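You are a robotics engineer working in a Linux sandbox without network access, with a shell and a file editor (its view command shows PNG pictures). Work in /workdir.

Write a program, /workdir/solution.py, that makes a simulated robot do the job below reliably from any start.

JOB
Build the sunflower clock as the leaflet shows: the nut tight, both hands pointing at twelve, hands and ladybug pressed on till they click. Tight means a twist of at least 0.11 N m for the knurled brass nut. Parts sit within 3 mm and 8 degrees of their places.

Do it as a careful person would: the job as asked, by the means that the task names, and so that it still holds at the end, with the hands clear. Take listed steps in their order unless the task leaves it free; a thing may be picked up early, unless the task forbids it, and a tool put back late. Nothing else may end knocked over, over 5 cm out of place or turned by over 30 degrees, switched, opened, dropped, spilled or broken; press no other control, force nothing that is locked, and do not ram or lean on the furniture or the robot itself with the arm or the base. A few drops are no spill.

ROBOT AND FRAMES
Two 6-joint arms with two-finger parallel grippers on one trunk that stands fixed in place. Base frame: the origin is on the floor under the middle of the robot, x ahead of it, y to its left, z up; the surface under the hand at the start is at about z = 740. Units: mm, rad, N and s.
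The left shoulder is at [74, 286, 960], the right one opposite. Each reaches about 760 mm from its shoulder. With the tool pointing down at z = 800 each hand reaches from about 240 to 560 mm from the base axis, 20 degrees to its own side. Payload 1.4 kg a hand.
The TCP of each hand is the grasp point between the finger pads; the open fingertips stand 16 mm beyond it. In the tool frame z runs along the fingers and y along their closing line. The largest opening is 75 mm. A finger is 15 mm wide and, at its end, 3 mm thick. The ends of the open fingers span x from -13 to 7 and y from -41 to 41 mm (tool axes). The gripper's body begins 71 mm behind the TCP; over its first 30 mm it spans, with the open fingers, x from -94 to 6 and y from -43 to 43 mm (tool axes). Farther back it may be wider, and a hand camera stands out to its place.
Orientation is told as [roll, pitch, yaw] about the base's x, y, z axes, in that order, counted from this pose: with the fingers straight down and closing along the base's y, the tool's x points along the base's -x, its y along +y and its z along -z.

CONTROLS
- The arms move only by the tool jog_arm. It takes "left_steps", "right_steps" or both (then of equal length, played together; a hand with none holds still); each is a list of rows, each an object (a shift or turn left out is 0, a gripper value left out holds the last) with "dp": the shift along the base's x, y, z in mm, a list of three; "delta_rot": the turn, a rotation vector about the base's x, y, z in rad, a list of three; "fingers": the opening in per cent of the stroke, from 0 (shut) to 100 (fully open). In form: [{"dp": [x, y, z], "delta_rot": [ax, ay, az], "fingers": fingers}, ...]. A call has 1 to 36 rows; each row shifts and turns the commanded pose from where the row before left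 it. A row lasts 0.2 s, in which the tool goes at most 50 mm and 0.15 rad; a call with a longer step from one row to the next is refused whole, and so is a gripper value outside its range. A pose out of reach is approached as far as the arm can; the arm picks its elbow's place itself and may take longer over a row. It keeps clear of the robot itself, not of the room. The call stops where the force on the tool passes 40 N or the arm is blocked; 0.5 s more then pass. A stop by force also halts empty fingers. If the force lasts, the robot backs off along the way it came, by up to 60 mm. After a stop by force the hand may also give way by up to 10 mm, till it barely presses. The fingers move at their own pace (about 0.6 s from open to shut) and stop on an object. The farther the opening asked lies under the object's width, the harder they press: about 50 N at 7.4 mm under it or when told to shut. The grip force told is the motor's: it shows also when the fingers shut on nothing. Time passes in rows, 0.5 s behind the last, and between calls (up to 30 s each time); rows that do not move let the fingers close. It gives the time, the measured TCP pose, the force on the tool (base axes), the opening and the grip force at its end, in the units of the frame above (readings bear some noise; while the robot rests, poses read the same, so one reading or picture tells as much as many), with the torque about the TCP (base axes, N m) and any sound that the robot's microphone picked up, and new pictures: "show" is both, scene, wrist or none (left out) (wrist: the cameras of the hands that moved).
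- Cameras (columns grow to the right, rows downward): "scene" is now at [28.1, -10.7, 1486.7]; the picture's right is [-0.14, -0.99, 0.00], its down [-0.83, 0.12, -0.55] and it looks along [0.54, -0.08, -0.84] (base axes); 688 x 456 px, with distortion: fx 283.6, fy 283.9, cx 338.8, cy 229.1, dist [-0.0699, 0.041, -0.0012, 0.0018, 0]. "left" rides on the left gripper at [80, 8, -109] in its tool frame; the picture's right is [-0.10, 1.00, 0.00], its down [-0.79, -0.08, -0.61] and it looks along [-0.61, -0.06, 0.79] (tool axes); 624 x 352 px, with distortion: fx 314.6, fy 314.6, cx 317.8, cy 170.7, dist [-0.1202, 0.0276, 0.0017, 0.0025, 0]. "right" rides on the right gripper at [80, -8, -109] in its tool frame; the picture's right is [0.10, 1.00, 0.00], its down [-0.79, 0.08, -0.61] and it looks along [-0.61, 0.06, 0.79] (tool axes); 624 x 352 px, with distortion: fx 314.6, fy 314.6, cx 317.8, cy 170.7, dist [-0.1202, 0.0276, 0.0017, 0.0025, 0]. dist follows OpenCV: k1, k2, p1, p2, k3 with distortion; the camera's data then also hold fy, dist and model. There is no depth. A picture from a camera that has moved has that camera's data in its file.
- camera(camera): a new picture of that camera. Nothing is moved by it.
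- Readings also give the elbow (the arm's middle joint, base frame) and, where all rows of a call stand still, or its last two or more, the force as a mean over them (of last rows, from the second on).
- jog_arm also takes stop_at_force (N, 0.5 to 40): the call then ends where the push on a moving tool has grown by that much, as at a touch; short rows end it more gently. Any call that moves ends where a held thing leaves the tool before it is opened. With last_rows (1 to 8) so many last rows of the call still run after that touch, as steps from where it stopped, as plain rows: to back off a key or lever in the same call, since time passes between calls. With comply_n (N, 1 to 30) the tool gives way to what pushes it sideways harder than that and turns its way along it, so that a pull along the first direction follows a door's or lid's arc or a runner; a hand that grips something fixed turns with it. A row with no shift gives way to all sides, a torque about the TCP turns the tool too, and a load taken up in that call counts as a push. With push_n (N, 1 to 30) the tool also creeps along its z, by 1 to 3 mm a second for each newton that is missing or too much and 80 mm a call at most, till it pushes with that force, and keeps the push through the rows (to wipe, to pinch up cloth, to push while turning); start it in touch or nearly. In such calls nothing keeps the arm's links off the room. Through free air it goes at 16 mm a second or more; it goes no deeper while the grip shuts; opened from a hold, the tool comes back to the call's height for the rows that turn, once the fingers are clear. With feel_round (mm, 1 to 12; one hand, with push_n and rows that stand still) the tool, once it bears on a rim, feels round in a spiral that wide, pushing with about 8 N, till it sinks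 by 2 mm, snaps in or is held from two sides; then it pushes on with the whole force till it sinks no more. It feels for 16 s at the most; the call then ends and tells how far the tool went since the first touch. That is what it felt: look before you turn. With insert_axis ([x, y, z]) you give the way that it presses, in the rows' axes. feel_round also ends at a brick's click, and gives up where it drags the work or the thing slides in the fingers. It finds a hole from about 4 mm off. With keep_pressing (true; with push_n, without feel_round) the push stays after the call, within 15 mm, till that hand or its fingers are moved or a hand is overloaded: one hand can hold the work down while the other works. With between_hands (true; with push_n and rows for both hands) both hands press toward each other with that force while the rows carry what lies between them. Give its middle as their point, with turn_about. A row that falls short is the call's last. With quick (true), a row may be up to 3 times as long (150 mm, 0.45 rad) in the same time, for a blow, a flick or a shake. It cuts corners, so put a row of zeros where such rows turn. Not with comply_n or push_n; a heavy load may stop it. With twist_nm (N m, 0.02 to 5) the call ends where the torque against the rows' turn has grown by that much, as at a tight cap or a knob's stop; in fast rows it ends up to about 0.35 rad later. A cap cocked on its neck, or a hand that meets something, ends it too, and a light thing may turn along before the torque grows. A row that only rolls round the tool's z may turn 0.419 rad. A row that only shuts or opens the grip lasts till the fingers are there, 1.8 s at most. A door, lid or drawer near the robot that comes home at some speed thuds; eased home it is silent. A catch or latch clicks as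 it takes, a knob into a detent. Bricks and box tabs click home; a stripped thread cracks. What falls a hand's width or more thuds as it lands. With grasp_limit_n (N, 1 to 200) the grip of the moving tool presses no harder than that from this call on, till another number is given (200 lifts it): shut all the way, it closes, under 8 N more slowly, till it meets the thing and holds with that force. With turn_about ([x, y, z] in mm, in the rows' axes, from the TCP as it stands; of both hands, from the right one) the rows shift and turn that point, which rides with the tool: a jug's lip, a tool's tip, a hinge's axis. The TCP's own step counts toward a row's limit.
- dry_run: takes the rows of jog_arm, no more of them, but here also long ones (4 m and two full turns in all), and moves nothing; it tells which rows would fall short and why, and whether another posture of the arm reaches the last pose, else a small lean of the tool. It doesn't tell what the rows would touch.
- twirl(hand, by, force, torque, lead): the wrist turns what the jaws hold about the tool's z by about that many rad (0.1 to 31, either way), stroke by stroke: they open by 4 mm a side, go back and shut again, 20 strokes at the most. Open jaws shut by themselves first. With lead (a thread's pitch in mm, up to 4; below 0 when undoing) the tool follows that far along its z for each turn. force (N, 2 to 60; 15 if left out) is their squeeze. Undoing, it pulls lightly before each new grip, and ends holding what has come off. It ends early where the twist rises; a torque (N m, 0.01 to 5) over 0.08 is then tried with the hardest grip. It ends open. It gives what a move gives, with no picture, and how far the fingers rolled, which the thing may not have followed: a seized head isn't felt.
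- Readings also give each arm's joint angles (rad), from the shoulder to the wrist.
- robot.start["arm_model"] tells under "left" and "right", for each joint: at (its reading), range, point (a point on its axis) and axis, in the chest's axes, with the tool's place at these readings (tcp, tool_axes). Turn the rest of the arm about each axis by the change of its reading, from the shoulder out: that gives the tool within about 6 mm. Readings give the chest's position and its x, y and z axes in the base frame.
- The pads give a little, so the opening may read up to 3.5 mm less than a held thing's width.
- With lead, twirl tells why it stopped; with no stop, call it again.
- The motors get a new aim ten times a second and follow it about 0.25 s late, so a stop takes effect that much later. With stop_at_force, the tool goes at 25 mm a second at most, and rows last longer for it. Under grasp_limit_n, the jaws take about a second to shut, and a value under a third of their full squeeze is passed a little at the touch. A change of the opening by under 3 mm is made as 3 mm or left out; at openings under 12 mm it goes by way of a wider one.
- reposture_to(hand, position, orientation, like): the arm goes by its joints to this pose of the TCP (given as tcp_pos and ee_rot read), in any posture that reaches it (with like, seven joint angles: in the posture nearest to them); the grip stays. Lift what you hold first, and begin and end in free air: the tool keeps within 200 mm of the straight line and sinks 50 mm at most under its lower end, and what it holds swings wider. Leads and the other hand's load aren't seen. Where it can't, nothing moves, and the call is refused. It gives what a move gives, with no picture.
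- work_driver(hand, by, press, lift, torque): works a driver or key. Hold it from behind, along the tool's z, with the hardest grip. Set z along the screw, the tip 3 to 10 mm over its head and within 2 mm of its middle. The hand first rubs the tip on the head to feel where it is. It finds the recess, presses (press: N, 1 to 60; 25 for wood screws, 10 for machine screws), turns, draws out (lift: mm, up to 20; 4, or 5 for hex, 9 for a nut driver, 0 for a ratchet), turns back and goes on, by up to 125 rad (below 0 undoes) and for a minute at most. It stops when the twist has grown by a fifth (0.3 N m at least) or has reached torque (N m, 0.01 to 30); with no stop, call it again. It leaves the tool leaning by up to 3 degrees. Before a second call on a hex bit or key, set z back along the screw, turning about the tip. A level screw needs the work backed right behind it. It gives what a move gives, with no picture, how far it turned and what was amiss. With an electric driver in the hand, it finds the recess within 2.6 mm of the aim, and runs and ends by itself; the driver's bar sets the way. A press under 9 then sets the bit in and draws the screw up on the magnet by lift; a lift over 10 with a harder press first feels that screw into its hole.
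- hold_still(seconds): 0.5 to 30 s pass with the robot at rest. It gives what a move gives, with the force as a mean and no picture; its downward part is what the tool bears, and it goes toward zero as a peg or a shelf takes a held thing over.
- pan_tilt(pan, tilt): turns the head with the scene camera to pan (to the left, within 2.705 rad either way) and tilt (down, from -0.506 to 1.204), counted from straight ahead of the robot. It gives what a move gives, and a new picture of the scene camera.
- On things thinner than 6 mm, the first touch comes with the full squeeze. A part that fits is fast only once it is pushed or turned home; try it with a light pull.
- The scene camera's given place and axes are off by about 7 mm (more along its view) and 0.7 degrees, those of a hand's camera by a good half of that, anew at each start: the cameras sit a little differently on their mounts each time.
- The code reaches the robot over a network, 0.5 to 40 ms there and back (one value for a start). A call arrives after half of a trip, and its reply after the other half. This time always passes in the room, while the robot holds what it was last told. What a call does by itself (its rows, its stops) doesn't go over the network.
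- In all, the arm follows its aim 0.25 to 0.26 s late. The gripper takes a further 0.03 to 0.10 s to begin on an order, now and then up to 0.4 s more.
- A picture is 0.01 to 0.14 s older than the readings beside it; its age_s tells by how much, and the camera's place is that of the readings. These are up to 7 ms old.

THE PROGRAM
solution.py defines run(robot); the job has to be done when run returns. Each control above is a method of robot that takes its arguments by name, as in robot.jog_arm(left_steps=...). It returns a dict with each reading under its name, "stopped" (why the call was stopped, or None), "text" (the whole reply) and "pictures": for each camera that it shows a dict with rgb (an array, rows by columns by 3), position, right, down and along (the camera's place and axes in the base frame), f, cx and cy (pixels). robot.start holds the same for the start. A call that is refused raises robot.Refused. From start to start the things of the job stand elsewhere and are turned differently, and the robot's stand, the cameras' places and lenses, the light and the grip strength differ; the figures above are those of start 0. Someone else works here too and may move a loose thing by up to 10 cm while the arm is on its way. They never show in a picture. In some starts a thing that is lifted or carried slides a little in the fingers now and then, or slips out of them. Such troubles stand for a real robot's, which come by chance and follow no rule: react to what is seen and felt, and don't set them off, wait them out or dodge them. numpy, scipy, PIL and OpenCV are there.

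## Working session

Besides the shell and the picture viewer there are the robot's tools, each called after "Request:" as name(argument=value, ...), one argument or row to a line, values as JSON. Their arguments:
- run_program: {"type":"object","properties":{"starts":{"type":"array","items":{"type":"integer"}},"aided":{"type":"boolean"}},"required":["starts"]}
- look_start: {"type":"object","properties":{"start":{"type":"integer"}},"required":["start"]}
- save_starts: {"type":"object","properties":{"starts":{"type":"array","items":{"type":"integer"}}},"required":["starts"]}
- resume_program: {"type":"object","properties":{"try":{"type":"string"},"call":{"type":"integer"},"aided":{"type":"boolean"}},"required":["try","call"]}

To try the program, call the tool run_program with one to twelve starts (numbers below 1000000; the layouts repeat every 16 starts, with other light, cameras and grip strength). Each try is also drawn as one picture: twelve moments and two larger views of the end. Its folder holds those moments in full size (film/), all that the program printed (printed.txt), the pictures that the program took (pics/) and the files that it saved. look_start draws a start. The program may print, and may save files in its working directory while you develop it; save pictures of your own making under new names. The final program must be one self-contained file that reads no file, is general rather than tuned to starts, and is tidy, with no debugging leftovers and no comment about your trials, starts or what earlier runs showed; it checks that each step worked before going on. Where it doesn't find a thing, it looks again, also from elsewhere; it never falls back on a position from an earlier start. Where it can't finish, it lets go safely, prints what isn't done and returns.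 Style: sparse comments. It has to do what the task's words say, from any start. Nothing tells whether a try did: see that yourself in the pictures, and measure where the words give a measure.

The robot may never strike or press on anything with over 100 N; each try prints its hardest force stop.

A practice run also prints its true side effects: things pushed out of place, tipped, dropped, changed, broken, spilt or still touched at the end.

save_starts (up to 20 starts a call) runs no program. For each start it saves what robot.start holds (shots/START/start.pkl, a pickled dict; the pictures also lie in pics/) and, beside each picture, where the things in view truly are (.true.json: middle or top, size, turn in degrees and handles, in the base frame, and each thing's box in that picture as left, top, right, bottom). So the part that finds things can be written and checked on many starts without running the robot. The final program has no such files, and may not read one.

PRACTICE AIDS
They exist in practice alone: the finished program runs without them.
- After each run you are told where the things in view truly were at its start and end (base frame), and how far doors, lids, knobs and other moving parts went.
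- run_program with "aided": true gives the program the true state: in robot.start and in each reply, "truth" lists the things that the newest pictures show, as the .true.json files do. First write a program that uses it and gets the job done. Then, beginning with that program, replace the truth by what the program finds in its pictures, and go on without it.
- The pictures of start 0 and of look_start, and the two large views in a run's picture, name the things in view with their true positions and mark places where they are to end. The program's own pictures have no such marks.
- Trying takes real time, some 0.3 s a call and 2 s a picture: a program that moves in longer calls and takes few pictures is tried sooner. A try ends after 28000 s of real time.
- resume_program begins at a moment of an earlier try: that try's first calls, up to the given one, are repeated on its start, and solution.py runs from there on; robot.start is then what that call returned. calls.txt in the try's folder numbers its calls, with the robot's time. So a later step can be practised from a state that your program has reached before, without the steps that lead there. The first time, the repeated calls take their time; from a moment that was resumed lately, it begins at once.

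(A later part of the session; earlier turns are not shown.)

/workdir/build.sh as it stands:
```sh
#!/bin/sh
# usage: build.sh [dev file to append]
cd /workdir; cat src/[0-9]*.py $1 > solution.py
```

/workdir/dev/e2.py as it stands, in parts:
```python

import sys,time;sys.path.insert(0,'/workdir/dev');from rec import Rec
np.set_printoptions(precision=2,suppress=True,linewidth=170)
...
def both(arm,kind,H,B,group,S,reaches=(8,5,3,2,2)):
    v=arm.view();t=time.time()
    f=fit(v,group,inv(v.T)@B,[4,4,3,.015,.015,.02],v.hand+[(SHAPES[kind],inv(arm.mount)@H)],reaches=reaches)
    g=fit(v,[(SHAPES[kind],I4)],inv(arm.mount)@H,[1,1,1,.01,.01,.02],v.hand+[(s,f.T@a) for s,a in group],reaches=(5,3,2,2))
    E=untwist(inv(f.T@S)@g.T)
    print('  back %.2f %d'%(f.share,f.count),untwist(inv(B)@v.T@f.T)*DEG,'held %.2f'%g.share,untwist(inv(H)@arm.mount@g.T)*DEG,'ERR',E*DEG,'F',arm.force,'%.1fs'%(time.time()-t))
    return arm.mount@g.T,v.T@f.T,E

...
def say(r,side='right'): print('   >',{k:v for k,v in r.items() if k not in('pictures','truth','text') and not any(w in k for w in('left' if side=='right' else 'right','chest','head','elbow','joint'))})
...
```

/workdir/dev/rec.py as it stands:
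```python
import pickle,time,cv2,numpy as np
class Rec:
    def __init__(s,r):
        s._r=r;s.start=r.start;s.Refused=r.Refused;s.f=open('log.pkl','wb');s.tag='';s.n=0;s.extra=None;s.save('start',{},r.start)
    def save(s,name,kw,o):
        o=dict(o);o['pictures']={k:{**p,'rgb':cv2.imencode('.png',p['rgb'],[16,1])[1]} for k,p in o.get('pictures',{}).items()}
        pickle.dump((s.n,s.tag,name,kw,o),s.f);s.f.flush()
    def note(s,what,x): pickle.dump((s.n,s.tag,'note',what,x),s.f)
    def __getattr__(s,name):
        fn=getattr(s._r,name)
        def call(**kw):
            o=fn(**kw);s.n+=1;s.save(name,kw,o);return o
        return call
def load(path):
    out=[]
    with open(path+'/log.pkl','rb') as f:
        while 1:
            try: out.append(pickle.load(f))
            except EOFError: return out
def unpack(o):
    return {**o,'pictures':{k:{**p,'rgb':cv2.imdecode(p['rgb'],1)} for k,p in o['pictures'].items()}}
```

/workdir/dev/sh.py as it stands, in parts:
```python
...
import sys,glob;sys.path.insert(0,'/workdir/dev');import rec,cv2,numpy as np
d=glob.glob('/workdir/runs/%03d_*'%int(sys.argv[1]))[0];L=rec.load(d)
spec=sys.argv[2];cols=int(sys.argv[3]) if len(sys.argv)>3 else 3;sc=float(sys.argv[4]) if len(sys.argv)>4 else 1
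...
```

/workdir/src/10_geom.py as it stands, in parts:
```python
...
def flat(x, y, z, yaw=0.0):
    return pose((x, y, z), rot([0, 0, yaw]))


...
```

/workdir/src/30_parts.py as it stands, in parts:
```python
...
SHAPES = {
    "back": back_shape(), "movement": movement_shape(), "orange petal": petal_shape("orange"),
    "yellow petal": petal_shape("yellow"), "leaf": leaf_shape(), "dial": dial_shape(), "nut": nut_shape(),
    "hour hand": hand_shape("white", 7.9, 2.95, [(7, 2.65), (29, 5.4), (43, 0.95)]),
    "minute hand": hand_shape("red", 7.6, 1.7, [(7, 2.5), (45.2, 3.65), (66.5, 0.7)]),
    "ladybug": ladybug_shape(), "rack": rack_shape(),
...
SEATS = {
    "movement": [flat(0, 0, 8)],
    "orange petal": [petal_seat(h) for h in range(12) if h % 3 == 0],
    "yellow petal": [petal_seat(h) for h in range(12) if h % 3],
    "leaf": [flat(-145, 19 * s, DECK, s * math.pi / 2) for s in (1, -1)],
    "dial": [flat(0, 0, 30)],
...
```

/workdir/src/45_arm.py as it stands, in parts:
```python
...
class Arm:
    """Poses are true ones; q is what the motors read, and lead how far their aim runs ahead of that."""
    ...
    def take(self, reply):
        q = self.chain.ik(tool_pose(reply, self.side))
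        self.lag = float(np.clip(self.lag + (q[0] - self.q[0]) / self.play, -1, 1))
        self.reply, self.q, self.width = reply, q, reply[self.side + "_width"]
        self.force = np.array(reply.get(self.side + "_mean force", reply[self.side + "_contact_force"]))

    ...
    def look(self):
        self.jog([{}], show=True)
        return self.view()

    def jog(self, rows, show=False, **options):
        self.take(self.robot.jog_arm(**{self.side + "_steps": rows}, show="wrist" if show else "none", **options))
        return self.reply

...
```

Request:
run_program(
  starts=[4],
  aided=true,
)

```text
start 4: the program ran to its end; ended at 135 s after 73 calls; force stops 0; side effects: sc nut is still touched; picture: runs/012_start4/film.png
truly, at the start (base frame, mm): green clock back middle [377.0, -47.0, 758.0], turned -88.0 degrees; black clock movement middle [440.0, -216.0, 772.0], turned -123.0 degrees; orange petal middle [254.0, 196.0, 747.0], turned -89.0 degrees; yellow petal middle [380.0, 326.0, 747.0], turned 63.0 degrees; yellow petal middle [483.0, 350.0, 747.0], turned -170.0 degrees; orange petal middle [287.0, 393.0, 747.0], turned -110.0 degrees; yellow petal middle [312.0, 303.0, 747.0], turned 101.0 degrees; yellow petal middle [324.0, 495.0, 747.0], turned 34.0 degrees; orange petal middle [389.0, 104.0, 747.0], turned 30.0 degrees; yellow petal middle [558.0, 475.0, 747.0], turned 78.0 degrees; orange petal middle [509.0, 241.0, 747.0], turned -131.0 degrees; yellow petal middle [364.0, 215.0, 747.0], turned 22.0 degrees; yellow petal middle [561.0, 154.0, 747.0], turned 20.0 degrees; brown clock dial middle [521.0, -382.0, 771.0], turned -91.0 degrees; green leaf middle [266.0, -247.0, 747.0], turned 80.0 degrees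; green leaf middle [357.0, -190.0, 747.0], turned -94.0 degrees
truly, at the end (base frame, mm): green clock back middle [377.0, -47.0, 758.0], turned -88.0 degrees; black clock movement middle [426.0, -46.0, 780.0], turned -88.0 degrees; orange petal middle [254.0, 196.0, 747.0], turned -89.0 degrees; yellow petal middle [380.0, 326.0, 747.0], turned 63.0 degrees; yellow petal middle [483.0, 350.0, 747.0], turned -170.0 degrees; orange petal middle [287.0, 393.0, 747.0], turned -110.0 degrees; yellow petal middle [312.0, 303.0, 747.0], turned 101.0 degrees; yellow petal middle [324.0, 495.0, 747.0], turned 34.0 degrees; orange petal middle [389.0, 104.0, 747.0], turned 30.0 degrees; yellow petal middle [658.0, 288.0, 747.0], turned 22.0 degrees; yellow petal middle [558.0, 475.0, 747.0], turned 78.0 degrees; orange petal middle [509.0, 241.0, 747.0], turned -131.0 degrees; yellow petal middle [364.0, 215.0, 747.0], turned 22.0 degrees; yellow petal middle [561.0, 154.0, 747.0], turned 20.0 degrees; brown clock dial middle [426.0, -46.0, 779.0], turned -86.0 degrees; green leaf middle [283.0, -94.0, 762.0], turned -88.0 degrees
 0.2  -0.68 -0.8  -0.1   0.37 -0.04] held 0.78 [ 0.   -0.    0.02 -0.01  0.02  0.02] ERR [ 0.46  0.52 11.06  0.38 -0.57 -0.32] F [0.6 0.  0.3] 0.1s
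  back 0.64 91 [-0.64  0.44 -0.38 -0.27  0.33  0.11] held 0.87 [-0.01  0.01 -0.02 -0.01 -0.01  0.13] ERR [-0.11 -0.85  5.42  0.23 -0.3  -0.11] F [-1.9 -2.7 -0.6] 0.1s
  back 0.61 87 [-0.44  0.76 -1.01  0.09  0.12  0.04] held 0.86 [ 0.02 -0.12 -0.01 -0.02  0.02  0.11] ERR [-0.18 -1.83  2.52 -0.19 -0.12 -0.24] F [-2.7 -1.6  0.4] 0.2s
 see dial 0.88 106 [ 0.34 -1.78  2.22 -0.07  0.02 -0.8 ] z 2.2
 see dial 0.87 121 [ 0.17 -2.46  2.84 -0.01 -0.08 -1.08] z 2.8
 see nut 0.97 94 [-0.4   0.41  0.75 -0.   -0.02 -0.5 ] z 0.7
 see nut 0.94 89 [-0.52  0.16  0.1  -0.03  0.01  4.51] z 0.8
 see nut 0.76 70 [ 0.82  0.08 -1.04  0.01  0.03  0.82] z -0.2
 off [ 0.72  0.77  0.14 -0.02 -0.12  1.04]
 hand 0.58 44 [ 0.08  0.77 -0.09 -0.08  0.05 -0.05] w 24.8 F [-0.34  0.05  0.49]
 hand 0.62 47 [ 0.1  -0.07 -0.11 -0.09  0.07  0.09] w 24.8 F [-0.2 -0.2 -1.6]
  back 0.80 122 [-1.23 -2.22  2.19 -0.42 -0.11  0.01] held 0.34 [ 0.2  -0.11  0.31  0.   -0.03 -0.02] ERR [ 2.94 -0.2  31.37  0.2  -0.26 -0.07] F [ 0.4 -0.7  0.2] 0.1s
  back 0.82 120 [ 0.26 -0.28  0.39 -0.06 -0.1  -0.13] held 0.52 [-0.15 -0.02  0.16  0.03 -0.07 -0.03] ERR [-2.18 -0.29 26.52  0.16  0.41  0.14] F [ 1.1  0.9 -1.1] 0.2s
  back 0.78 123 [ 0.14  0.13  0.06 -0.14 -0.01  0.  ] held 0.38 [-0.06  0.34  0.02 -0.01 -0.02 -0.01] ERR [ 1.5  -0.19 36.1   0.22 -0.37  0.02] F [-0.6 -0.5 -1.3] 0.2s
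  back 0.79 124 [-0.26 -0.01 -0.7  -0.01  0.04  0.01] held 0.39 [-0.06 -0.26  0.11  0.04 -0.03 -0.03] ERR [ 2.81 -1.13 34.8  -0.04 -0.66 -0.02] F [-0.5 -0.3  1.3] 0.1s
  back 0.83 125 [-0.63 -0.04 -0.05  0.01  0.15 -0.07] held 0.47 [-0.04  0.    0.16  0.01 -0.03 -0.02] ERR [-2.25 -0.34 30.08  0.1   0.57  0.03] F [-1.2 -0.6  0.2] 0.2s
  back 0.84 115 [0.44 0.51 0.21 0.13 0.02 0.01] held 0.32 [ 0.06 -0.17 -0.    0.01  0.02 -0.01] ERR [ 0.8   0.06 14.98 -0.12 -0.1   0.01] F [-0.2  0.2  1.2] 0.2s
  back 0.83 113 [-0.34 -0.   -0.12  0.    0.06  0.05] held 0.26 [-0.02  0.08 -0.02  0.    0.01  0.  ] ERR [ 0.23  0.07 13.28 -0.09 -0.03  0.08] F [ 0.  -0.2 -0.2] 0.1s
  back 0.84 116 [-0.17 -0.68 -0.12 -0.01  0.13 -0.15] held 0.36 [-0.03  0.04 -0.02  0.02 -0.   -0.02] ERR [ 0.31  0.23  7.09  0.09 -0.26  0.15] F [-1.9 -1.4  0.8] 0.2s
  back 0.82 115 [ 0.16  0.11  0.11 -0.1   0.19 -0.2 ] held 0.34 [ 0.02  0.1   0.    0.02  0.   -0.02] ERR [ 0.16  0.35  7.08  0.08 -0.35  0.31] F [-2.3 -1.4  0.6] 0.1s
```

```bash
cd /workdir; cat runs/012_start4/printed.txt | cut -c1-220
```

```text
0.94 440 [ 2.05  0.82 -1.32 -1.26 -0.58  1.37]
0.86 343 [-0.03  0.38  1.76  0.23  0.11  0.09]
0.92 362 [-3.45 -1.87 -0.02  0.19  0.31  0.27]
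0.96 499 [ 0.87 -0.56 -0.91 -0.1  -0.24  0.  ]
0.89 396 [ 1.62  0.26 -0.09 -0.05 -0.18 -0.35]
[ -7.57   0.73  -1.65  -2.84 -18.73  22.25] [1.44 3.12 0.  ] 7.03753789154761
choose (np.float64(0.0), 0, np.float64(0.17253343213564096))
 see movement 0.70 88 [-0.46  2.44 -2.15 -0.24 -0.05 -0.03] z -2.1
 see movement 0.68 84 [ 0.15  0.08 -0.23 -0.14  0.01  0.  ] z -2.4
 see movement 0.54 66 [-0.38  0.31  0.01 -0.1   0.15 -0.14] z -2.4
 off [ 0.51 -1.1   0.63 -0.12 -0.12 -0.22]
 hand 0.55 55 [-0.32 -0.99  0.13 -0.09  0.09 -0.08] w 54.9 F [-0.6   0.31  1.69]
 hand 0.77 78 [ 0.14  0.03 -0.16 -0.04  0.02  0.12] w 54.9 F [-0.4 -0.3 -1.3]
  back 0.93 219 [-1.53  0.36  0.01  0.15 -0.06  0.2 ] held 0.51 [-0.02  0.01 -0.05  0.06  0.01  0.05] ERR [ 1.66 -0.01 30.65  0.15 -0.05 -0.02] F [ 0.3  0.4 -0.2] 0.1s
  back 0.86 222 [ 0.37  0.04  0.33 -0.08 -0.05 -0.11] held 0.28 [ 0.02 -0.    0.   -0.01 -0.01  0.01] ERR [-1.02 -0.66  9.91  0.11 -0.01  0.1 ] F [ 0.2 -0.2  0.7] 0.1s
  back 0.86 222 [-0.19 -0.29 -0.09 -0.01  0.1   0.02] held 0.29 [-0.   -0.05  0.01 -0.03 -0.01 -0.  ] ERR [ 0.21 -0.05 10.3  -0.15  0.16  0.08] F [-1.3 -1.4 -0.3] 0.1s
  back 0.86 218 [ 0.05  0.34  0.08  0.06 -0.08 -0.  ] held 0.34 [ 0.   -0.01 -0.01 -0.03 -0.01 -0.  ] ERR [-0.01 -0.15  5.72 -0.12  0.07  0.08] F [-0.6 -1.2 -0.2] 0.1s
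  back 0.86 216 [-0.09  0.48 -0.09 -0.01  0.07 -0.02] held 0.27 [ 0.01 -0.05 -0.02 -0.05 -0.02  0.02] ERR [ 0.55  0.14  1.89 -0.04 -0.13  0.12] F [-0.3  0.8  0.7] 0.1s
 see movement 0.22 27 [ 0.68  0.14 -0.44 -0.02 -0.01 -0.34] z -0.4
 see movement 0.26 33 [ 0.46 -0.39  0.55  0.   -0.03 -0.11] z 0.5
choose (np.float64(3.141592653589793), 0, np.float64(0.5011346742048515))
choose (np.float64(3.141592653589793), 0, np.float64(0.27796478700175475))
 see leaf 0.80 71 [ 0.55  0.14 -3.73  0.14  0.03 -0.65] z -3.7
 see leaf 0.95 79 [ 1.18 -0.26  1.38  0.07 -0.02  0.68] z -2.4
 see leaf 0.89 72 [ 0.18  0.11  0.53  0.08  0.11 -0.33] z -1.8
 off [-0.7  -1.02  1.44 -0.26  0.4  -0.43]
 hand 0.91 63 [-0.47  1.    0.12  0.26  0.32 -0.07] w 34.3 F [-0.46 -0.23  0.36]
 hand 0.91 63 [-0.26 -0.16 -0.21 -0.24  0.34  0.13] w 34.3 F [ 0.  -0.2 -1.1]
  back 0.89 315 [ 0.92 -0.09 -0.15  0.1   0.08  0.07] held 0.92 [ 0.    0.04 -0.05 -0.   -0.02  0.01] ERR [-3.14  0.37 31.88 -0.13 -0.32 -0.04] F [-0.3  0.  -0.3] 0.2s
  back 0.88 310 [ 0.33  0.47  0.56  0.1  -0.06 -0.02] held 0.86 [-0.17  0.03 -0.2   0.03 -0.01  0.02] ERR [ 0.98 -0.62 29.37 -0.17 -0.13  0.35] F [ 0.8  0.2 -1.8] 0.1s
  back 0.85 276 [ 0.01 -0.18 -0.66 -0.04 -0.04  0.04] held 0.74 [-0.    0.06  0.05  0.04  0.09 -0.06] ERR [ 0.23 -0.14 15.48  0.23  0.3  -0.02] F [ 0.  -0.3  0.5] 0.2s
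  back 0.88 277 [ 0.2  -0.08 -0.13  0.01 -0.04 -0.08] held 0.67 [-0.3  -0.02 -0.35  0.06  0.02  0.12] ERR [-1.08  0.75 10.31  0.13  0.19  0.09] F [-1.1 -0.8  1.4] 0.1s
  back 0.88 268 [-0.13 -0.24  0.47 -0.12 -0.02  0.04] held 0.65 [-0.06 -0.01 -0.08  0.01  0.    0.09] ERR [-1.13  0.32  2.52 -0.05  0.19 -0.12] F [ 0.2 -0.2  1.8] 0.1s
  back 0.84 255 [ 0.24 -0.31 -0.36 -0.08 -0.06  0.03] held 0.73 [ 0.07 -0.17  0.1  -0.    0.03  0.15] ERR [-0.89 -0.03  0.22 -0.1   0.13  0.03] F [-0.9 -0.1  3. ] 0.1s
 see leaf 0.63 50 [-0.6  -1.13  0.03  0.    0.07  1.89] z 0.0
 see leaf 0.78 69 [-1.87 -0.36 -0.23 -0.06  0.05 -0.2 ] z -0.2
choose (np.float64(1.5707963267948966), 0, np.float64(0.1970798663069336))
 see dial 1.00 140 [ 0.99 -0.99 -0.11 -0.56  0.18 -0.06] z -0.1
 see dial 1.00 129 [-0.01 -0.66  0.18 -0.12 -0.03 -0.83] z 0.1
 see dial 1.00 123 [-0.12  0.22  0.07  0.04 -0.01 -0.35] z 0.1
 off [ 0.74  0.7  -0.95 -0.25 -0.09 -0.3 ]
 hand 0.94 120 [-0.83 -0.02  1.67  0.05  0.17 -0.68] w 40.9 F [0.25 0.25 0.41]
 hand 0.88 111 [-0.   -0.01 -0.03 -0.01  0.   -0.31] w 40.9 F [ 0.3  0.2 -1.8]
  back 0.56 82 [ 0.3  -0.63  0.53  0.31 -0.16  0.3 ] held 0.93 [-0.06  0.06 -0.01  0.   -0.07  0.04] ERR [ 0.09 -1.16 49.94 -0.61 -0.09 -0.3 ] F [-0.1  0.6 -0.6] 0.1s
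  back 0.60 86 [-0.03 -0.23  0.4   0.43  0.   -0.24] held 0.92 [-0.01  0.04 -0.02 -0.05 -0.02 -0.04] ERR [ 0.69  0.81 30.93 -0.44 -0.49  0.25] F [0.5 0.1 0.2] 0.2s
  back 0.54 78 [-0.19 -0.04  0.28  0.17 -0.15 -0.14] held 0.93 [-0.01 -0.03  0.    0.04 -0.01  0.01] ERR [ 0.98  0.26 28.84  0.14  0.2  -0.18] F [-0.1  0.  -1.1] 0.2s
  back 0.53 77 [ 0.67  0.54  0.63 -0.06 -0.22  0.06] held 0.91 [ 0.03  0.06 -0.02 -0.04  0.04 -0.07] ERR [ 0.67  0.79 27.85  0.12  0.11 -0.2 ] F [ 3.6  2.9 -1.3] 0.2s
  back 0.52 76 [ 0.23 -0.79  0.1   0.11  0.06 -0.15] held 0.90 [-0.02 -0.01 -0.    0.02 -0.02  0.03] ERR [-1.91  0.55 26.48 -0.2   0.25  0.1 ] F [ 2.3  1.8 -1. ] 0.2s
  back 0.54 78 [-0.02 -0.17  0.25 -0.11  0.05  0.08] held 0.89 [ 0.02  0.03 -0.02 -0.    0.01 -0.14] ERR [-0.64  1.5  29.99  0.02  0.1  -0.18] F [-0.8 -0.3 -1.4] 0.2s
  back 0.55 83 [ 0.23  1.1   0.4  -0.11 -0.28  0.27] held 0.87 [ 0.02  0.   -0.    0.02  0.03  0.01] ERR [ 0.84  0.62 21.06  0.4   0.13 -0.44] F [-1.6  0.7  0.4] 0.1s
  back 0.55 80 [ 0.2  -0.68 -0.8  -0.1   0.37 -0.04] held 0.78 [ 0.   -0.    0.02 -0.01  0.02  0.02] ERR [ 0.46  0.52 11.06  0.38 -0.57 -0.32] F [0.6 0.  0.3] 0.1s
  back 0.64 91 [-0.64  0.44 -0.38 -0.27  0.33  0.11] held 0.87 [-0.01  0.01 -0.02 -0.01 -0.01  0.13] ERR [-0.11 -0.85  5.42  0.23 -0.3  -0.11] F [-1.9 -2.7 -0.6] 0.1s
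  back 0.61 87 [-0.44  0.76 -1.01  0.09  0.12  0.04] held 0.86 [ 0.02 -0.12 -0.01 -0.02  0.02  0.11] ERR [-0.18 -1.83  2.52 -0.19 -0.12 -0.24] F [-2.7 -1.6  0.4] 0.2s
 see dial 0.88 106 [ 0.34 -1.78  2.22 -0.07  0.02 -0.8 ] z 2.2
 see dial 0.87 121 [ 0.17 -2.46  2.84 -0.01 -0.08 -1.08] z 2.8
 see nut 0.97 94 [-0.4   0.41  0.75 -0.   -0.02 -0.5 ] z 0.7
 see nut 0.94 89 [-0.52  0.16  0.1  -0.03  0.01  4.51] z 0.8
 see nut 0.76 70 [ 0.82  0.08 -1.04  0.01  0.03  0.82] z -0.2
 off [ 0.72  0.77  0.14 -0.02 -0.12  1.04]
 hand 0.58 44 [ 0.08  0.77 -0.09 -0.08  0.05 -0.05] w 24.8 F [-0.34  0.05  0.49]
 hand 0.62 47 [ 0.1  -0.07 -0.11 -0.09  0.07  0.09] w 24.8 F [-0.2 -0.2 -1.6]
  back 0.80 122 [-1.23 -2.22  2.19 -0.42 -0.11  0.01] held 0.34 [ 0.2  -0.11  0.31  0.   -0.03 -0.02] ERR [ 2.94 -0.2  31.37  0.2  -0.26 -0.07] F [ 0.4 -0.7  0.2] 0.1s
  back 0.82 120 [ 0.26 -0.28  0.39 -0.06 -0.1  -0.13] held 0.52 [-0.15 -0.02  0.16  0.03 -0.07 -0.03] ERR [-2.18 -0.29 26.52  0.16  0.41  0.14] F [ 1.1  0.9 -1.1] 0.2s
  back 0.78 123 [ 0.14  0.13  0.06 -0.14 -0.01  0.  ] held 0.38 [-0.06  0.34  0.02 -0.01 -0.02 -0.01] ERR [ 1.5  -0.19 36.1   0.22 -0.37  0.02] F [-0.6 -0.5 -1.3] 0.2s
  back 0.79 124 [-0.26 -0.01 -0.7  -0.01  0.04  0.01] held 0.39 [-0.06 -0.26  0.11  0.04 -0.03 -0.03] ERR [ 2.81 -1.13 34.8  -0.04 -0.66 -0.02] F [-0.5 -0.3  1.3] 0.1s
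  back 0.83 125 [-0.63 -0.04 -0.05  0.01  0.15 -0.07] held 0.47 [-0.04  0.    0.16  0.01 -0.03 -0.02] ERR [-2.25 -0.34 30.08  0.1   0.57  0.03] F [-1.2 -0.6  0.2] 0.2s
  back 0.84 115 [0.44 0.51 0.21 0.13 0.02 0.01] held 0.32 [ 0.06 -0.17 -0.    0.01  0.02 -0.01] ERR [ 0.8   0.06 14.98 -0.12 -0.1   0.01] F [-0.2  0.2  1.2] 0.2s
  back 0.83 113 [-0.34 -0.   -0.12  0.    0.06  0.05] held 0.26 [-0.02  0.08 -0.02  0.    0.01  0.  ] ERR [ 0.23  0.07 13.28 -0.09 -0.03  0.08] F [ 0.  -0.2 -0.2] 0.1s
  back 0.84 116 [-0.17 -0.68 -0.12 -0.01  0.13 -0.15] held 0.36 [-0.03  0.04 -0.02  0.02 -0.   -0.02] ERR [ 0.31  0.23  7.09  0.09 -0.26  0.15] F [-1.9 -1.4  0.8] 0.2s
  back 0.82 115 [ 0.16  0.11  0.11 -0.1   0.19 -0.2 ] held 0.34 [ 0.02  0.1   0.    0.02  0.   -0.02] ERR [ 0.16  0.35  7.08  0.08 -0.35  0.31] F [-2.3 -1.4  0.6] 0.1s
```

```bash
cd /workdir; python dev/sh.py 12 10,13,17,19,34,35,40,44,51,53,59,61,64,71,73 3 0.9; tail -5 runs/012_start4/calls.txt | cut -c1-300
```

```text
69 129.0 s jog_arm
70 130.5 s jog_arm
71 131.9 s jog_arm
72 133.6 s jog_arm
73 134.9 s jog_arm
```

View /workdir/view/s.png

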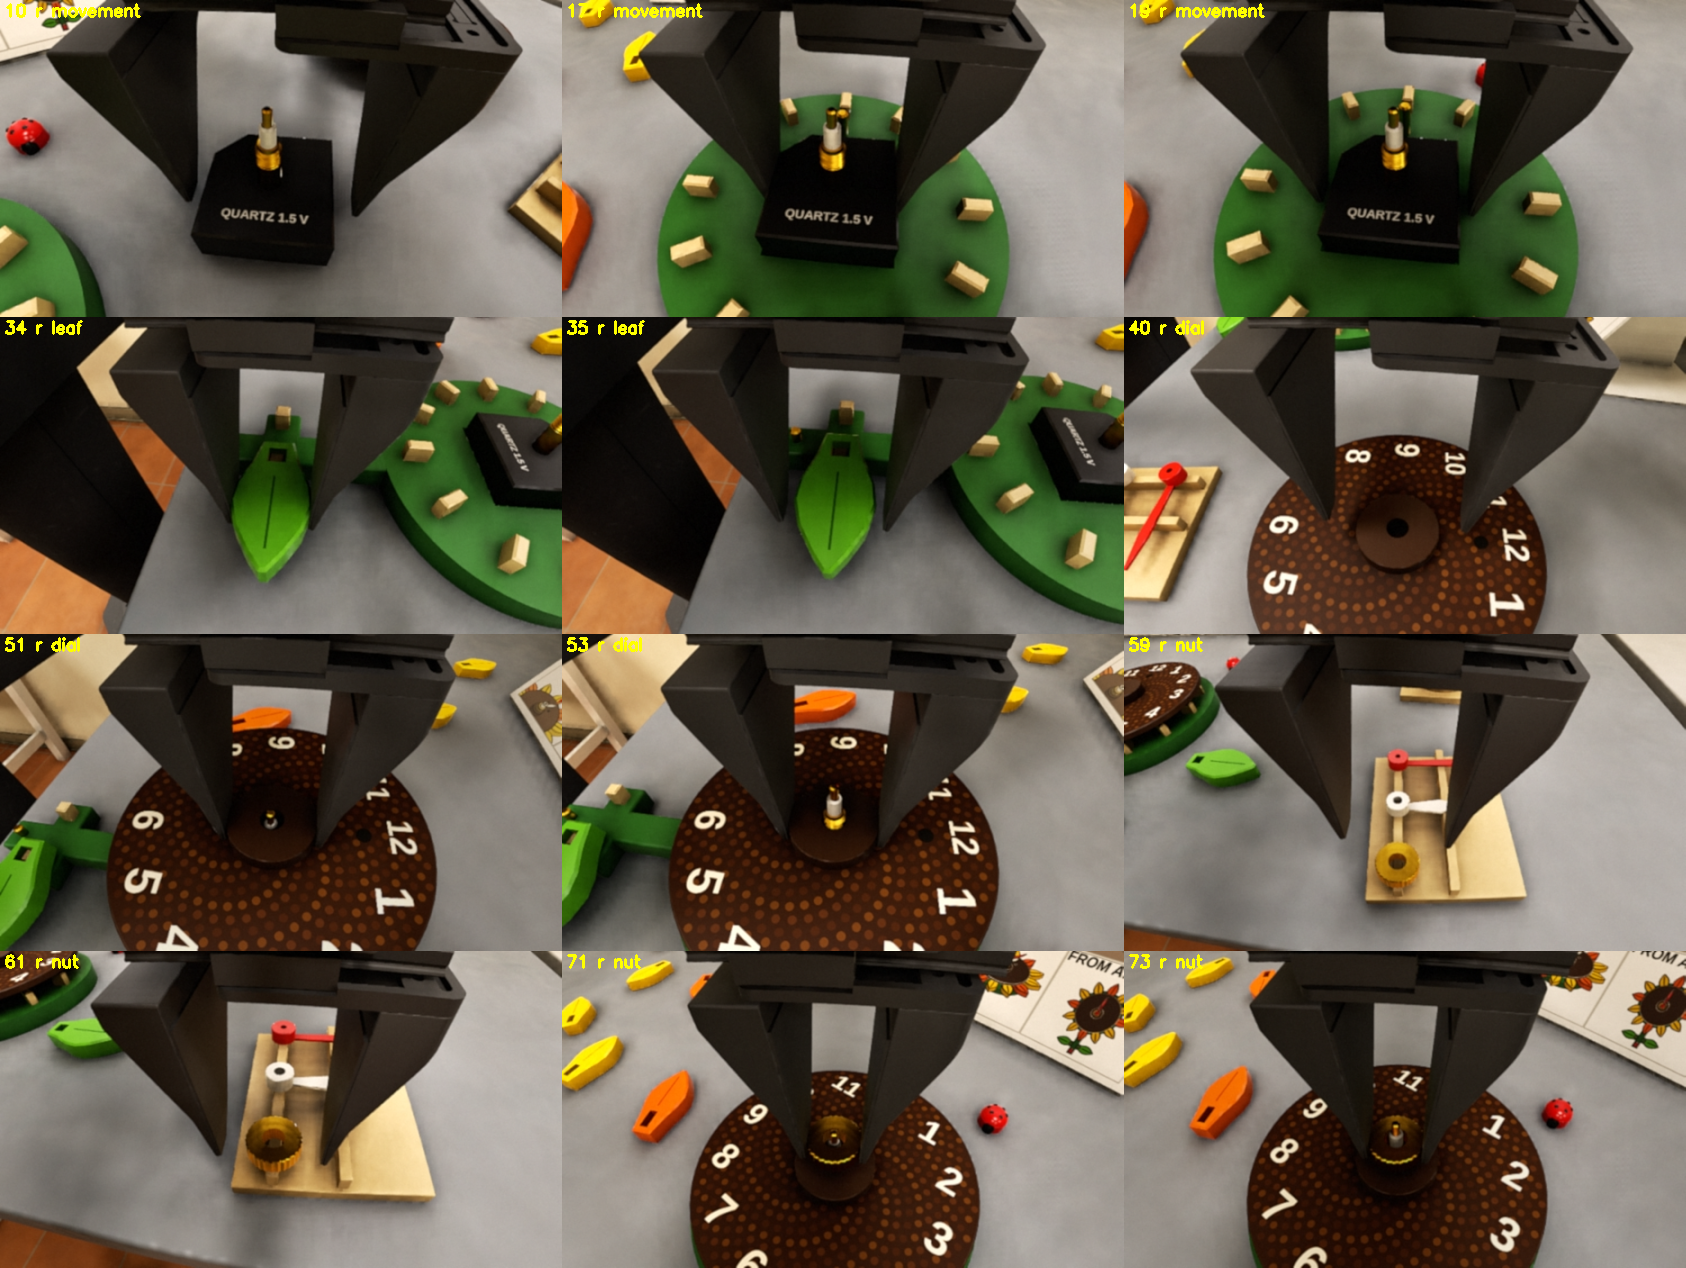

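```bash
cd /workdir; cat > dev/z.py <<'EOF'
# z.py run scale gain call:x,y,r ... (x,y in the rotated picture)
import sys,glob;sys.path.insert(0,'/workdir/dev');import rec,cv2,numpy as np
d=glob.glob('/workdir/runs/%03d_*'%int(sys.argv[1]))[0];L={n:o for n,t,name,kw,o in rec.load(d) if name!='note'};sc=float(sys.argv[2]);g=float(sys.argv[3]);ims=[]
for s in sys.argv[4:]:
    n,r=s.split(':');x,y,r=map(int,r.split(','));k,p=list(rec.unpack(L[int(n)])['pictures'].items())[0]
    im=p['rgb'][:,:,::-1];im=im if k=='scene' else cv2.rotate(im,1);im=cv2.copyMakeBorder(im,r,r,r,r,0)[y:y+2*r,x:x+2*r]
    im=(255*(im/255.)**g).astype(np.uint8);im=cv2.resize(im,None,fx=sc,fy=sc,interpolation=cv2.INTER_CUBIC);cv2.putText(im,n,(4,16),0,.55,(0,255,255),2);ims.append(im)
cols=max(1,1600//ims[0].shape[1])
while len(ims)%cols and len(ims)>cols: ims.append(np.zeros_like(ims[0]))
cv2.imwrite('/workdir/view/s.png',np.vstack([np.hstack(ims[k:k+cols]) for k in range(0,len(ims),cols)]))
EOF
python dev/z.py 12 3.3 0.6 52:345,215,80 54:345,215,80 55:345,215,80 56:345,260,80 61:300,215,80 73:300,215,80; python - <<'EOF'
import sys;sys.path.insert(0,'dev');import rec
L=rec.load('runs/012_start4')
for n,t,name,kw,o in L:
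    if n in(54,55,56,73) and name!='note': print(n,[x for x in o.get('truth',[]) if 'dial' in x['name'] or 'leaf' in x['name']])
EOF
```

```text
54 [{'name': 'brown clock dial', 'centre': [426.0, -46.0, 778.0], 'size': [156.0, 156.0, 15.0], 'yaw': -86.0, 'tilt': 0, 'foot_top_z': [771.0, 786.0]}, {'name': 'green leaf', 'centre': [283.0, -94.0, 762.0], 'size': [68.0, 36.0, 15.0], 'yaw': -88.0, 'tilt': 7, 'foot_top_z': [750.0, 774.0]}]
55 [{'name': 'brown clock dial', 'centre': [426.0, -46.0, 778.0], 'size': [156.0, 156.0, 15.0], 'yaw': -86.0, 'tilt': 0, 'foot_top_z': [771.0, 786.0]}, {'name': 'green leaf', 'centre': [283.0, -94.0, 762.0], 'size': [68.0, 36.0, 15.0], 'yaw': -88.0, 'tilt': 7, 'foot_top_z': [750.0, 774.0]}]
56 [{'name': 'brown clock dial', 'centre': [426.0, -46.0, 778.0], 'size': [156.0, 156.0, 15.0], 'yaw': -86.0, 'tilt': 0, 'foot_top_z': [771.0, 786.0]}, {'name': 'green leaf', 'centre': [283.0, -94.0, 762.0], 'size': [68.0, 36.0, 15.0], 'yaw': -88.0, 'tilt': 7, 'foot_top_z': [750.0, 774.0]}]
73 [{'name': 'brown clock dial', 'centre': [426.0, -46.0, 779.0], 'size': [156.0, 156.0, 15.0], 'yaw': -86.0, 'tilt': 0, 'foot_top_z': [770.0, 787.0]}, {'name': 'green leaf', 'centre': [283.0, -94.0, 762.0], 'size': [68.0, 36.0, 15.0], 'yaw': -88.0, 'tilt': 7, 'foot_top_z': [750.0, 774.0]}, {'name': 'green leaf', 'centre': [357.0, -190.0, 747.0], 'size': [68.0, 36.0, 15.0], 'yaw': -94.0, 'tilt': 0, 'foot_top_z': [740.0, 755.0]}]
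```

View /workdir/view/s.png

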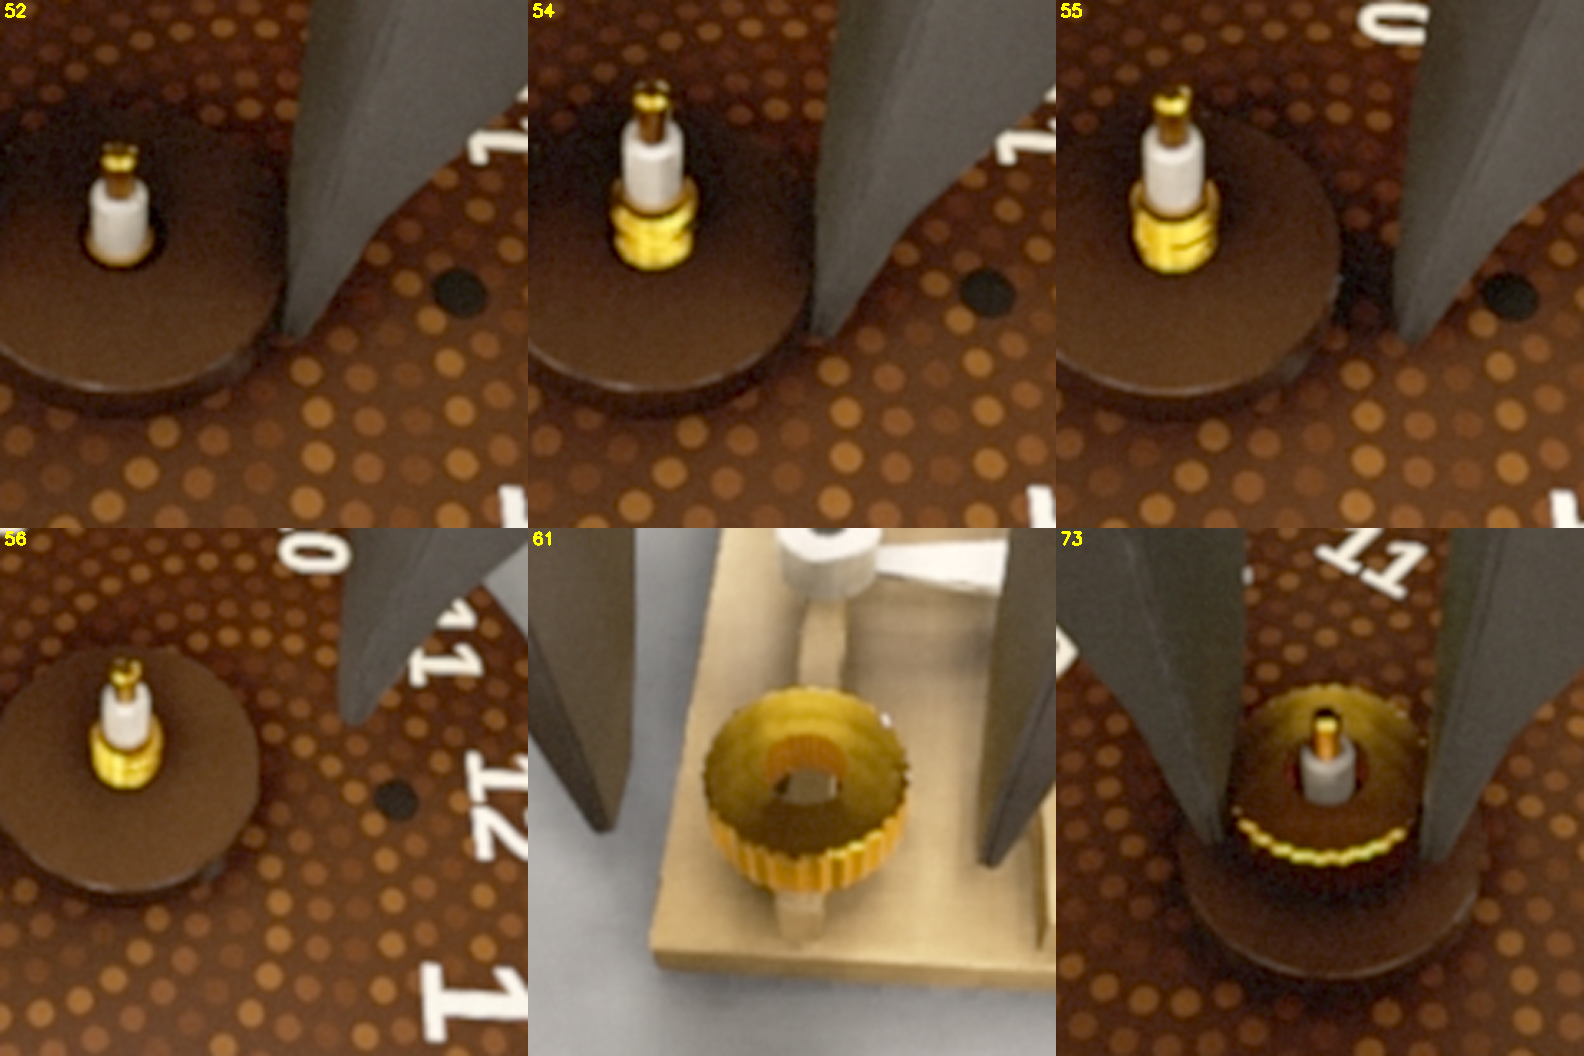

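```bash
cd /workdir; cat >> dev/x.py <<'EOF'
import rec
def resume(robot,run):
    log=rec.load('/workdir/runs/'+run);now=robot.start;robot=Rec(robot);robot.start=rec.unpack(log[0][4])
    L=Arm(robot,'left');A=Arm(robot,'right');L.take(now);A.take(now)
    st=[o for n,t,name,kw,o in log if name=='note'][-1];A.offset=st[0];return robot,L,A,st
def tr(r,*names): print('   truth',[(t['name'][-8:],t['centre'],t['yaw'],t['tilt'],t['foot_top_z']) for t in r.get('truth',[]) if any(n in t['name'] for n in names)])
EOF
cat dev/x.py > dev/e2.py; cat >> dev/e2.py <<'EOF'
def run(robot):
    robot,L,A,(_,H,B,_)=resume(robot,'012_start4');kind='nut';S=SEATS[kind][0]@flat(0,0,0,.6)
    group=[(SHAPES['back'],I4),(SHAPES['movement'],SEATS['movement'][0]),(SHAPES['dial'],flat(0,0,31))]
    r=A.jog([{}]*4,show=True,push_n=5);say(r);H,B,E=both(A,kind,H,B,group,S);tr(r,'dial','back')
    for i in range(6):
        r=robot.twirl(hand='right',by=6.28,force=15,torque=0.2,lead=1.5);A.take(r);print(r['text'][:0]);say(r)
        A.look();tr(A.reply,'dial','back','mov')
EOF
./build.sh dev/e2.py
```

```text
(no output)
```

Request:
resume_program(
  try="runs/012_start4",
  call=73,
  aided=true,
)

```text
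start 4: the program ran to its end; ended at 499 s after 13 calls; force stops 0; side effects: none; picture: runs/013_start4/film.png
truly, at the start (base frame, mm): green clock back middle [377.0, -47.0, 758.0], turned -88.0 degrees; black clock movement middle [440.0, -216.0, 772.0], turned -123.0 degrees; orange petal middle [254.0, 196.0, 747.0], turned -89.0 degrees; yellow petal middle [380.0, 326.0, 747.0], turned 63.0 degrees; yellow petal middle [483.0, 350.0, 747.0], turned -170.0 degrees; orange petal middle [287.0, 393.0, 747.0], turned -110.0 degrees; yellow petal middle [312.0, 303.0, 747.0], turned 101.0 degrees; yellow petal middle [324.0, 495.0, 747.0], turned 34.0 degrees; orange petal middle [389.0, 104.0, 747.0], turned 30.0 degrees; yellow petal middle [558.0, 475.0, 747.0], turned 78.0 degrees; orange petal middle [509.0, 241.0, 747.0], turned -131.0 degrees; yellow petal middle [364.0, 215.0, 747.0], turned 22.0 degrees; yellow petal middle [561.0, 154.0, 747.0], turned 20.0 degrees; brown clock dial middle [521.0, -382.0, 771.0], turned -91.0 degrees; green leaf middle [266.0, -247.0, 747.0], turned 80.0 degrees; green leaf middle [357.0, -190.0, 747.0], turned -94.0 degrees
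truly, at the end (base frame, mm): green clock back middle [381.0, -37.0, 758.0], turned -102.0 degrees; black clock movement middle [430.0, -48.0, 780.0], turned -102.0 degrees; orange petal middle [254.0, 196.0, 747.0], turned -89.0 degrees; yellow petal middle [380.0, 326.0, 747.0], turned 63.0 degrees; yellow petal middle [483.0, 350.0, 747.0], turned -170.0 degrees; orange petal middle [287.0, 393.0, 747.0], turned -110.0 degrees; yellow petal middle [312.0, 303.0, 747.0], turned 101.0 degrees; yellow petal middle [324.0, 495.0, 747.0], turned 34.0 degrees; orange petal middle [389.0, 104.0, 747.0], turned 30.0 degrees; yellow petal middle [658.0, 288.0, 747.0], turned 22.0 degrees; yellow petal middle [558.0, 475.0, 747.0], turned 78.0 degrees; orange petal middle [509.0, 241.0, 747.0], turned -131.0 degrees; yellow petal middle [364.0, 215.0, 747.0], turned 22.0 degrees; yellow petal middle [561.0, 154.0, 747.0], turned 20.0 degrees; brown clock dial middle [430.0, -49.0, 778.0], turned -101.0 degrees; green leaf middle [279.0, -60.0, 762.0], turned -102.0 degrees
0.01, 0.02], 'right_width': 74.9, 'right_grip_force': 0.0, 'fingers rolled': 2.199, 'strokes': 3}
   truth [('ock back', [377.0, -47.0, 758.0], -88.0, 0, [740.0, 777.0]), ('movement', [427.0, -45.0, 780.0], -88.0, 0, [748.0, 812.0]), ('ock dial', [426.0, -45.0, 778.0], -88.0, 0, [771.0, 786.0])]

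   > {'stopped': 'the grip shut on nothing', 't': 348.2, 'right_tcp_pos': [429.8, -50.4, 802.2], 'right_ee_rot': [0.005, -0.019, -0.571], 'right_contact_force': [-0.7, 0.4, 2.1], 'right_mean force': [-1.28, -0.45, 1.23], 'right_moment': [-0.04, 0.03, -0.01], 'right_width': 31.8, 'right_grip_force': 11.5, 'fingers rolled': 0.157, 'strokes': 1}
   truth [('ock back', [377.0, -47.0, 758.0], -88.0, 0, [740.0, 777.0]), ('movement', [427.0, -46.0, 781.0], -88.0, 1, [748.0, 814.0]), ('ock dial', [427.0, -46.0, 779.0], -88.0, 1, [770.0, 789.0])]

   > {'stopped': None, 't': 424.2, 'right_tcp_pos': [432.6, -49.2, 796.3], 'right_ee_rot': [0.017, -0.014, -1.185], 'right_contact_force': [0.4, 0.8, 0.2], 'right_mean force': [0.65, 0.32, 0.21], 'right_moment': [-0.01, 0.04, -0.01], 'right_width': 74.9, 'right_grip_force': 0.0, 'fingers rolled': 0.576, 'strokes': 3}
   truth [('ock back', [379.0, -47.0, 758.0], -88.0, 0, [740.0, 777.0]), ('movement', [429.0, -46.0, 780.0], -88.0, 0, [748.0, 812.0]), ('ock dial', [429.0, -45.0, 778.0], -88.0, 0, [771.0, 786.0])]

   > {'stopped': 'the twist at the wrist rose to the torque asked for', 't': 482.3, 'right_tcp_pos': [434.4, -42.8, 795.8], 'right_ee_rot': [0.009, -0.026, 0.44], 'right_contact_force': [0.4, 2.0, 1.6], 'right_mean force': [0.84, 1.65, 2.0], 'right_moment': [-0.04, -0.03, -0.01], 'right_width': 74.9, 'right_grip_force': 0.1, 'fingers rolled': 0.367, 'strokes': 2}
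   truth [('ock back', [384.0, -48.0, 758.0], -92.0, 0, [740.0, 777.0]), ('movement', [433.0, -50.0, 780.0], -92.0, 0, [748.0, 812.0]), ('ock dial', [433.0, -51.0, 778.0], -91.0, 0, [771.0, 786.0])]

   > {'stopped': 'the twist at the wrist rose to the torque asked for', 't': 498.5, 'right_tcp_pos': [435.0, -46.1, 797.0], 'right_ee_rot': [-0.009, -0.035, 0.002], 'right_contact_force': [-1.4, -1.6, 0.2], 'right_mean force': [-2.38, -1.74, 0.3], 'right_moment': [-0.01, -0.03, 0.0], 'right_width': 62.6, 'right_grip_force': 0.1, 'fingers rolled': 0.244, 'strokes': 2}
   truth [('ock back', [381.0, -37.0, 758.0], -102.0, 0, [740.0, 777.0]), ('movement', [430.0, -48.0, 780.0], -102.0, 0, [748.0, 812.0]), ('ock dial', [430.0, -49.0, 778.0], -101.0, 0, [771.0, 786.0])]
```

```bash
cd /workdir; cat runs/013_start4/printed.txt | cut -c1-700
```

```text
   > {'stopped': None, 't': 136.6, 'right_tcp_pos': [426.3, -45.9, 811.2], 'right_ee_rot': [-0.014, 0.0, 0.653], 'right_contact_force': [-0.2, 1.5, 4.6], 'right_mean force': [-1.2, -0.73, 2.89], 'right_moment': [0.07, -0.12, 0.02], 'right_width': 24.8, 'right_grip_force': 59.1}
  back 0.85 116 [ 1.7  -1.76 -1.12  0.02 -0.06 -0.04] held 0.33 [ 0.04 -0.12  0.02  0.02 -0.   -0.04] ERR [ 0.1   0.18  8.04  0.12 -0.41 -0.  ] F [-1.2  -0.73  2.89] 0.2s
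   truth [('ock back', [377.0, -47.0, 758.0], -88.0, 0, [740.0, 777.0]), ('ock dial', [426.0, -46.0, 779.0], -86.0, 0, [770.0, 787.0])]

   > {'stopped': None, 't': 216.8, 'right_tcp_pos': [425.9, -43.9, 815.1], 'right_ee_rot': [0.014, -0.023, -1.239], 'right_contact_force': [0.8, -0.1, 0.9], 'right_mean force': [0.55, 0.42, 0.27], 'right_moment': [-0.01, 0.01, -0.03], 'right_width': 74.9, 'right_grip_force': 0.0, 'fingers rolled': 3.159, 'strokes': 5}
   truth [('ock back', [377.0, -47.0, 758.0], -88.0, 0, [740.0, 777.0]), ('movement', [426.0, -45.0, 780.0], -87.0, 0, [748.0, 812.0]), ('ock dial', [426.0, -46.0, 778.0], -87.0, 0, [771.0, 786.0])]

   > {'stopped': None, 't': 284.1, 'right_tcp_pos': [428.4, -46.9, 806.0], 'right_ee_rot': [0.009, -0.009, -1.016], 'right_contact_force': [0.8, 0.3, 0.8], 'right_mean force': [-0.11, 0.34, 0.66], 'right_moment': [-0.01, 0.01, 0.02], 'right_width': 74.9, 'right_grip_force': 0.0, 'fingers rolled': 2.199, 'strokes': 3}
   truth [('ock back', [377.0, -47.0, 758.0], -88.0, 0, [740.0, 777.0]), ('movement', [427.0, -45.0, 780.0], -88.0, 0, [748.0, 812.0]), ('ock dial', [426.0, -45.0, 778.0], -88.0, 0, [771.0, 786.0])]

   > {'stopped': 'the grip shut on nothing', 't': 348.2, 'right_tcp_pos': [429.8, -50.4, 802.2], 'right_ee_rot': [0.005, -0.019, -0.571], 'right_contact_force': [-0.7, 0.4, 2.1], 'right_mean force': [-1.28, -0.45, 1.23], 'right_moment': [-0.04, 0.03, -0.01], 'right_width': 31.8, 'right_grip_force': 11.5, 'fingers rolled': 0.157, 'strokes': 1}
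   truth [('ock back', [377.0, -47.0, 758.0], -88.0, 0, [740.0, 777.0]), ('movement', [427.0, -46.0, 781.0], -88.0, 1, [748.0, 814.0]), ('ock dial', [427.0, -46.0, 779.0], -88.0, 1, [770.0, 789.0])]

   > {'stopped': None, 't': 424.2, 'right_tcp_pos': [432.6, -49.2, 796.3], 'right_ee_rot': [0.017, -0.014, -1.185], 'right_contact_force': [0.4, 0.8, 0.2], 'right_mean force': [0.65, 0.32, 0.21], 'right_moment': [-0.01, 0.04, -0.01], 'right_width': 74.9, 'right_grip_force': 0.0, 'fingers rolled': 0.576, 'strokes': 3}
   truth [('ock back', [379.0, -47.0, 758.0], -88.0, 0, [740.0, 777.0]), ('movement', [429.0, -46.0, 780.0], -88.0, 0, [748.0, 812.0]), ('ock dial', [429.0, -45.0, 778.0], -88.0, 0, [771.0, 786.0])]

   > {'stopped': 'the twist at the wrist rose to the torque asked for', 't': 482.3, 'right_tcp_pos': [434.4, -42.8, 795.8], 'right_ee_rot': [0.009, -0.026, 0.44], 'right_contact_force': [0.4, 2.0, 1.6], 'right_mean force': [0.84, 1.65, 2.0], 'right_moment': [-0.04, -0.03, -0.01], 'right_width': 74.9, 'right_grip_force': 0.1, 'fingers rolled': 0.367, 'strokes': 2}
   truth [('ock back', [384.0, -48.0, 758.0], -92.0, 0, [740.0, 777.0]), ('movement', [433.0, -50.0, 780.0], -92.0, 0, [748.0, 812.0]), ('ock dial', [433.0, -51.0, 778.0], -91.0, 0, [771.0, 786.0])]

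   > {'stopped': 'the twist at the wrist rose to the torque asked for', 't': 498.5, 'right_tcp_pos': [435.0, -46.1, 797.0], 'right_ee_rot': [-0.009, -0.035, 0.002], 'right_contact_force': [-1.4, -1.6, 0.2], 'right_mean force': [-2.38, -1.74, 0.3], 'right_moment': [-0.01, -0.03, 0.0], 'right_width': 62.6, 'right_grip_force': 0.1, 'fingers rolled': 0.244, 'strokes': 2}
   truth [('ock back', [381.0, -37.0, 758.0], -102.0, 0, [740.0, 777.0]), ('movement', [430.0, -48.0, 780.0], -102.0, 0, [748.0, 812.0]), ('ock dial', [430.0, -49.0, 778.0], -101.0, 0, [771.0, 786.0])]
```

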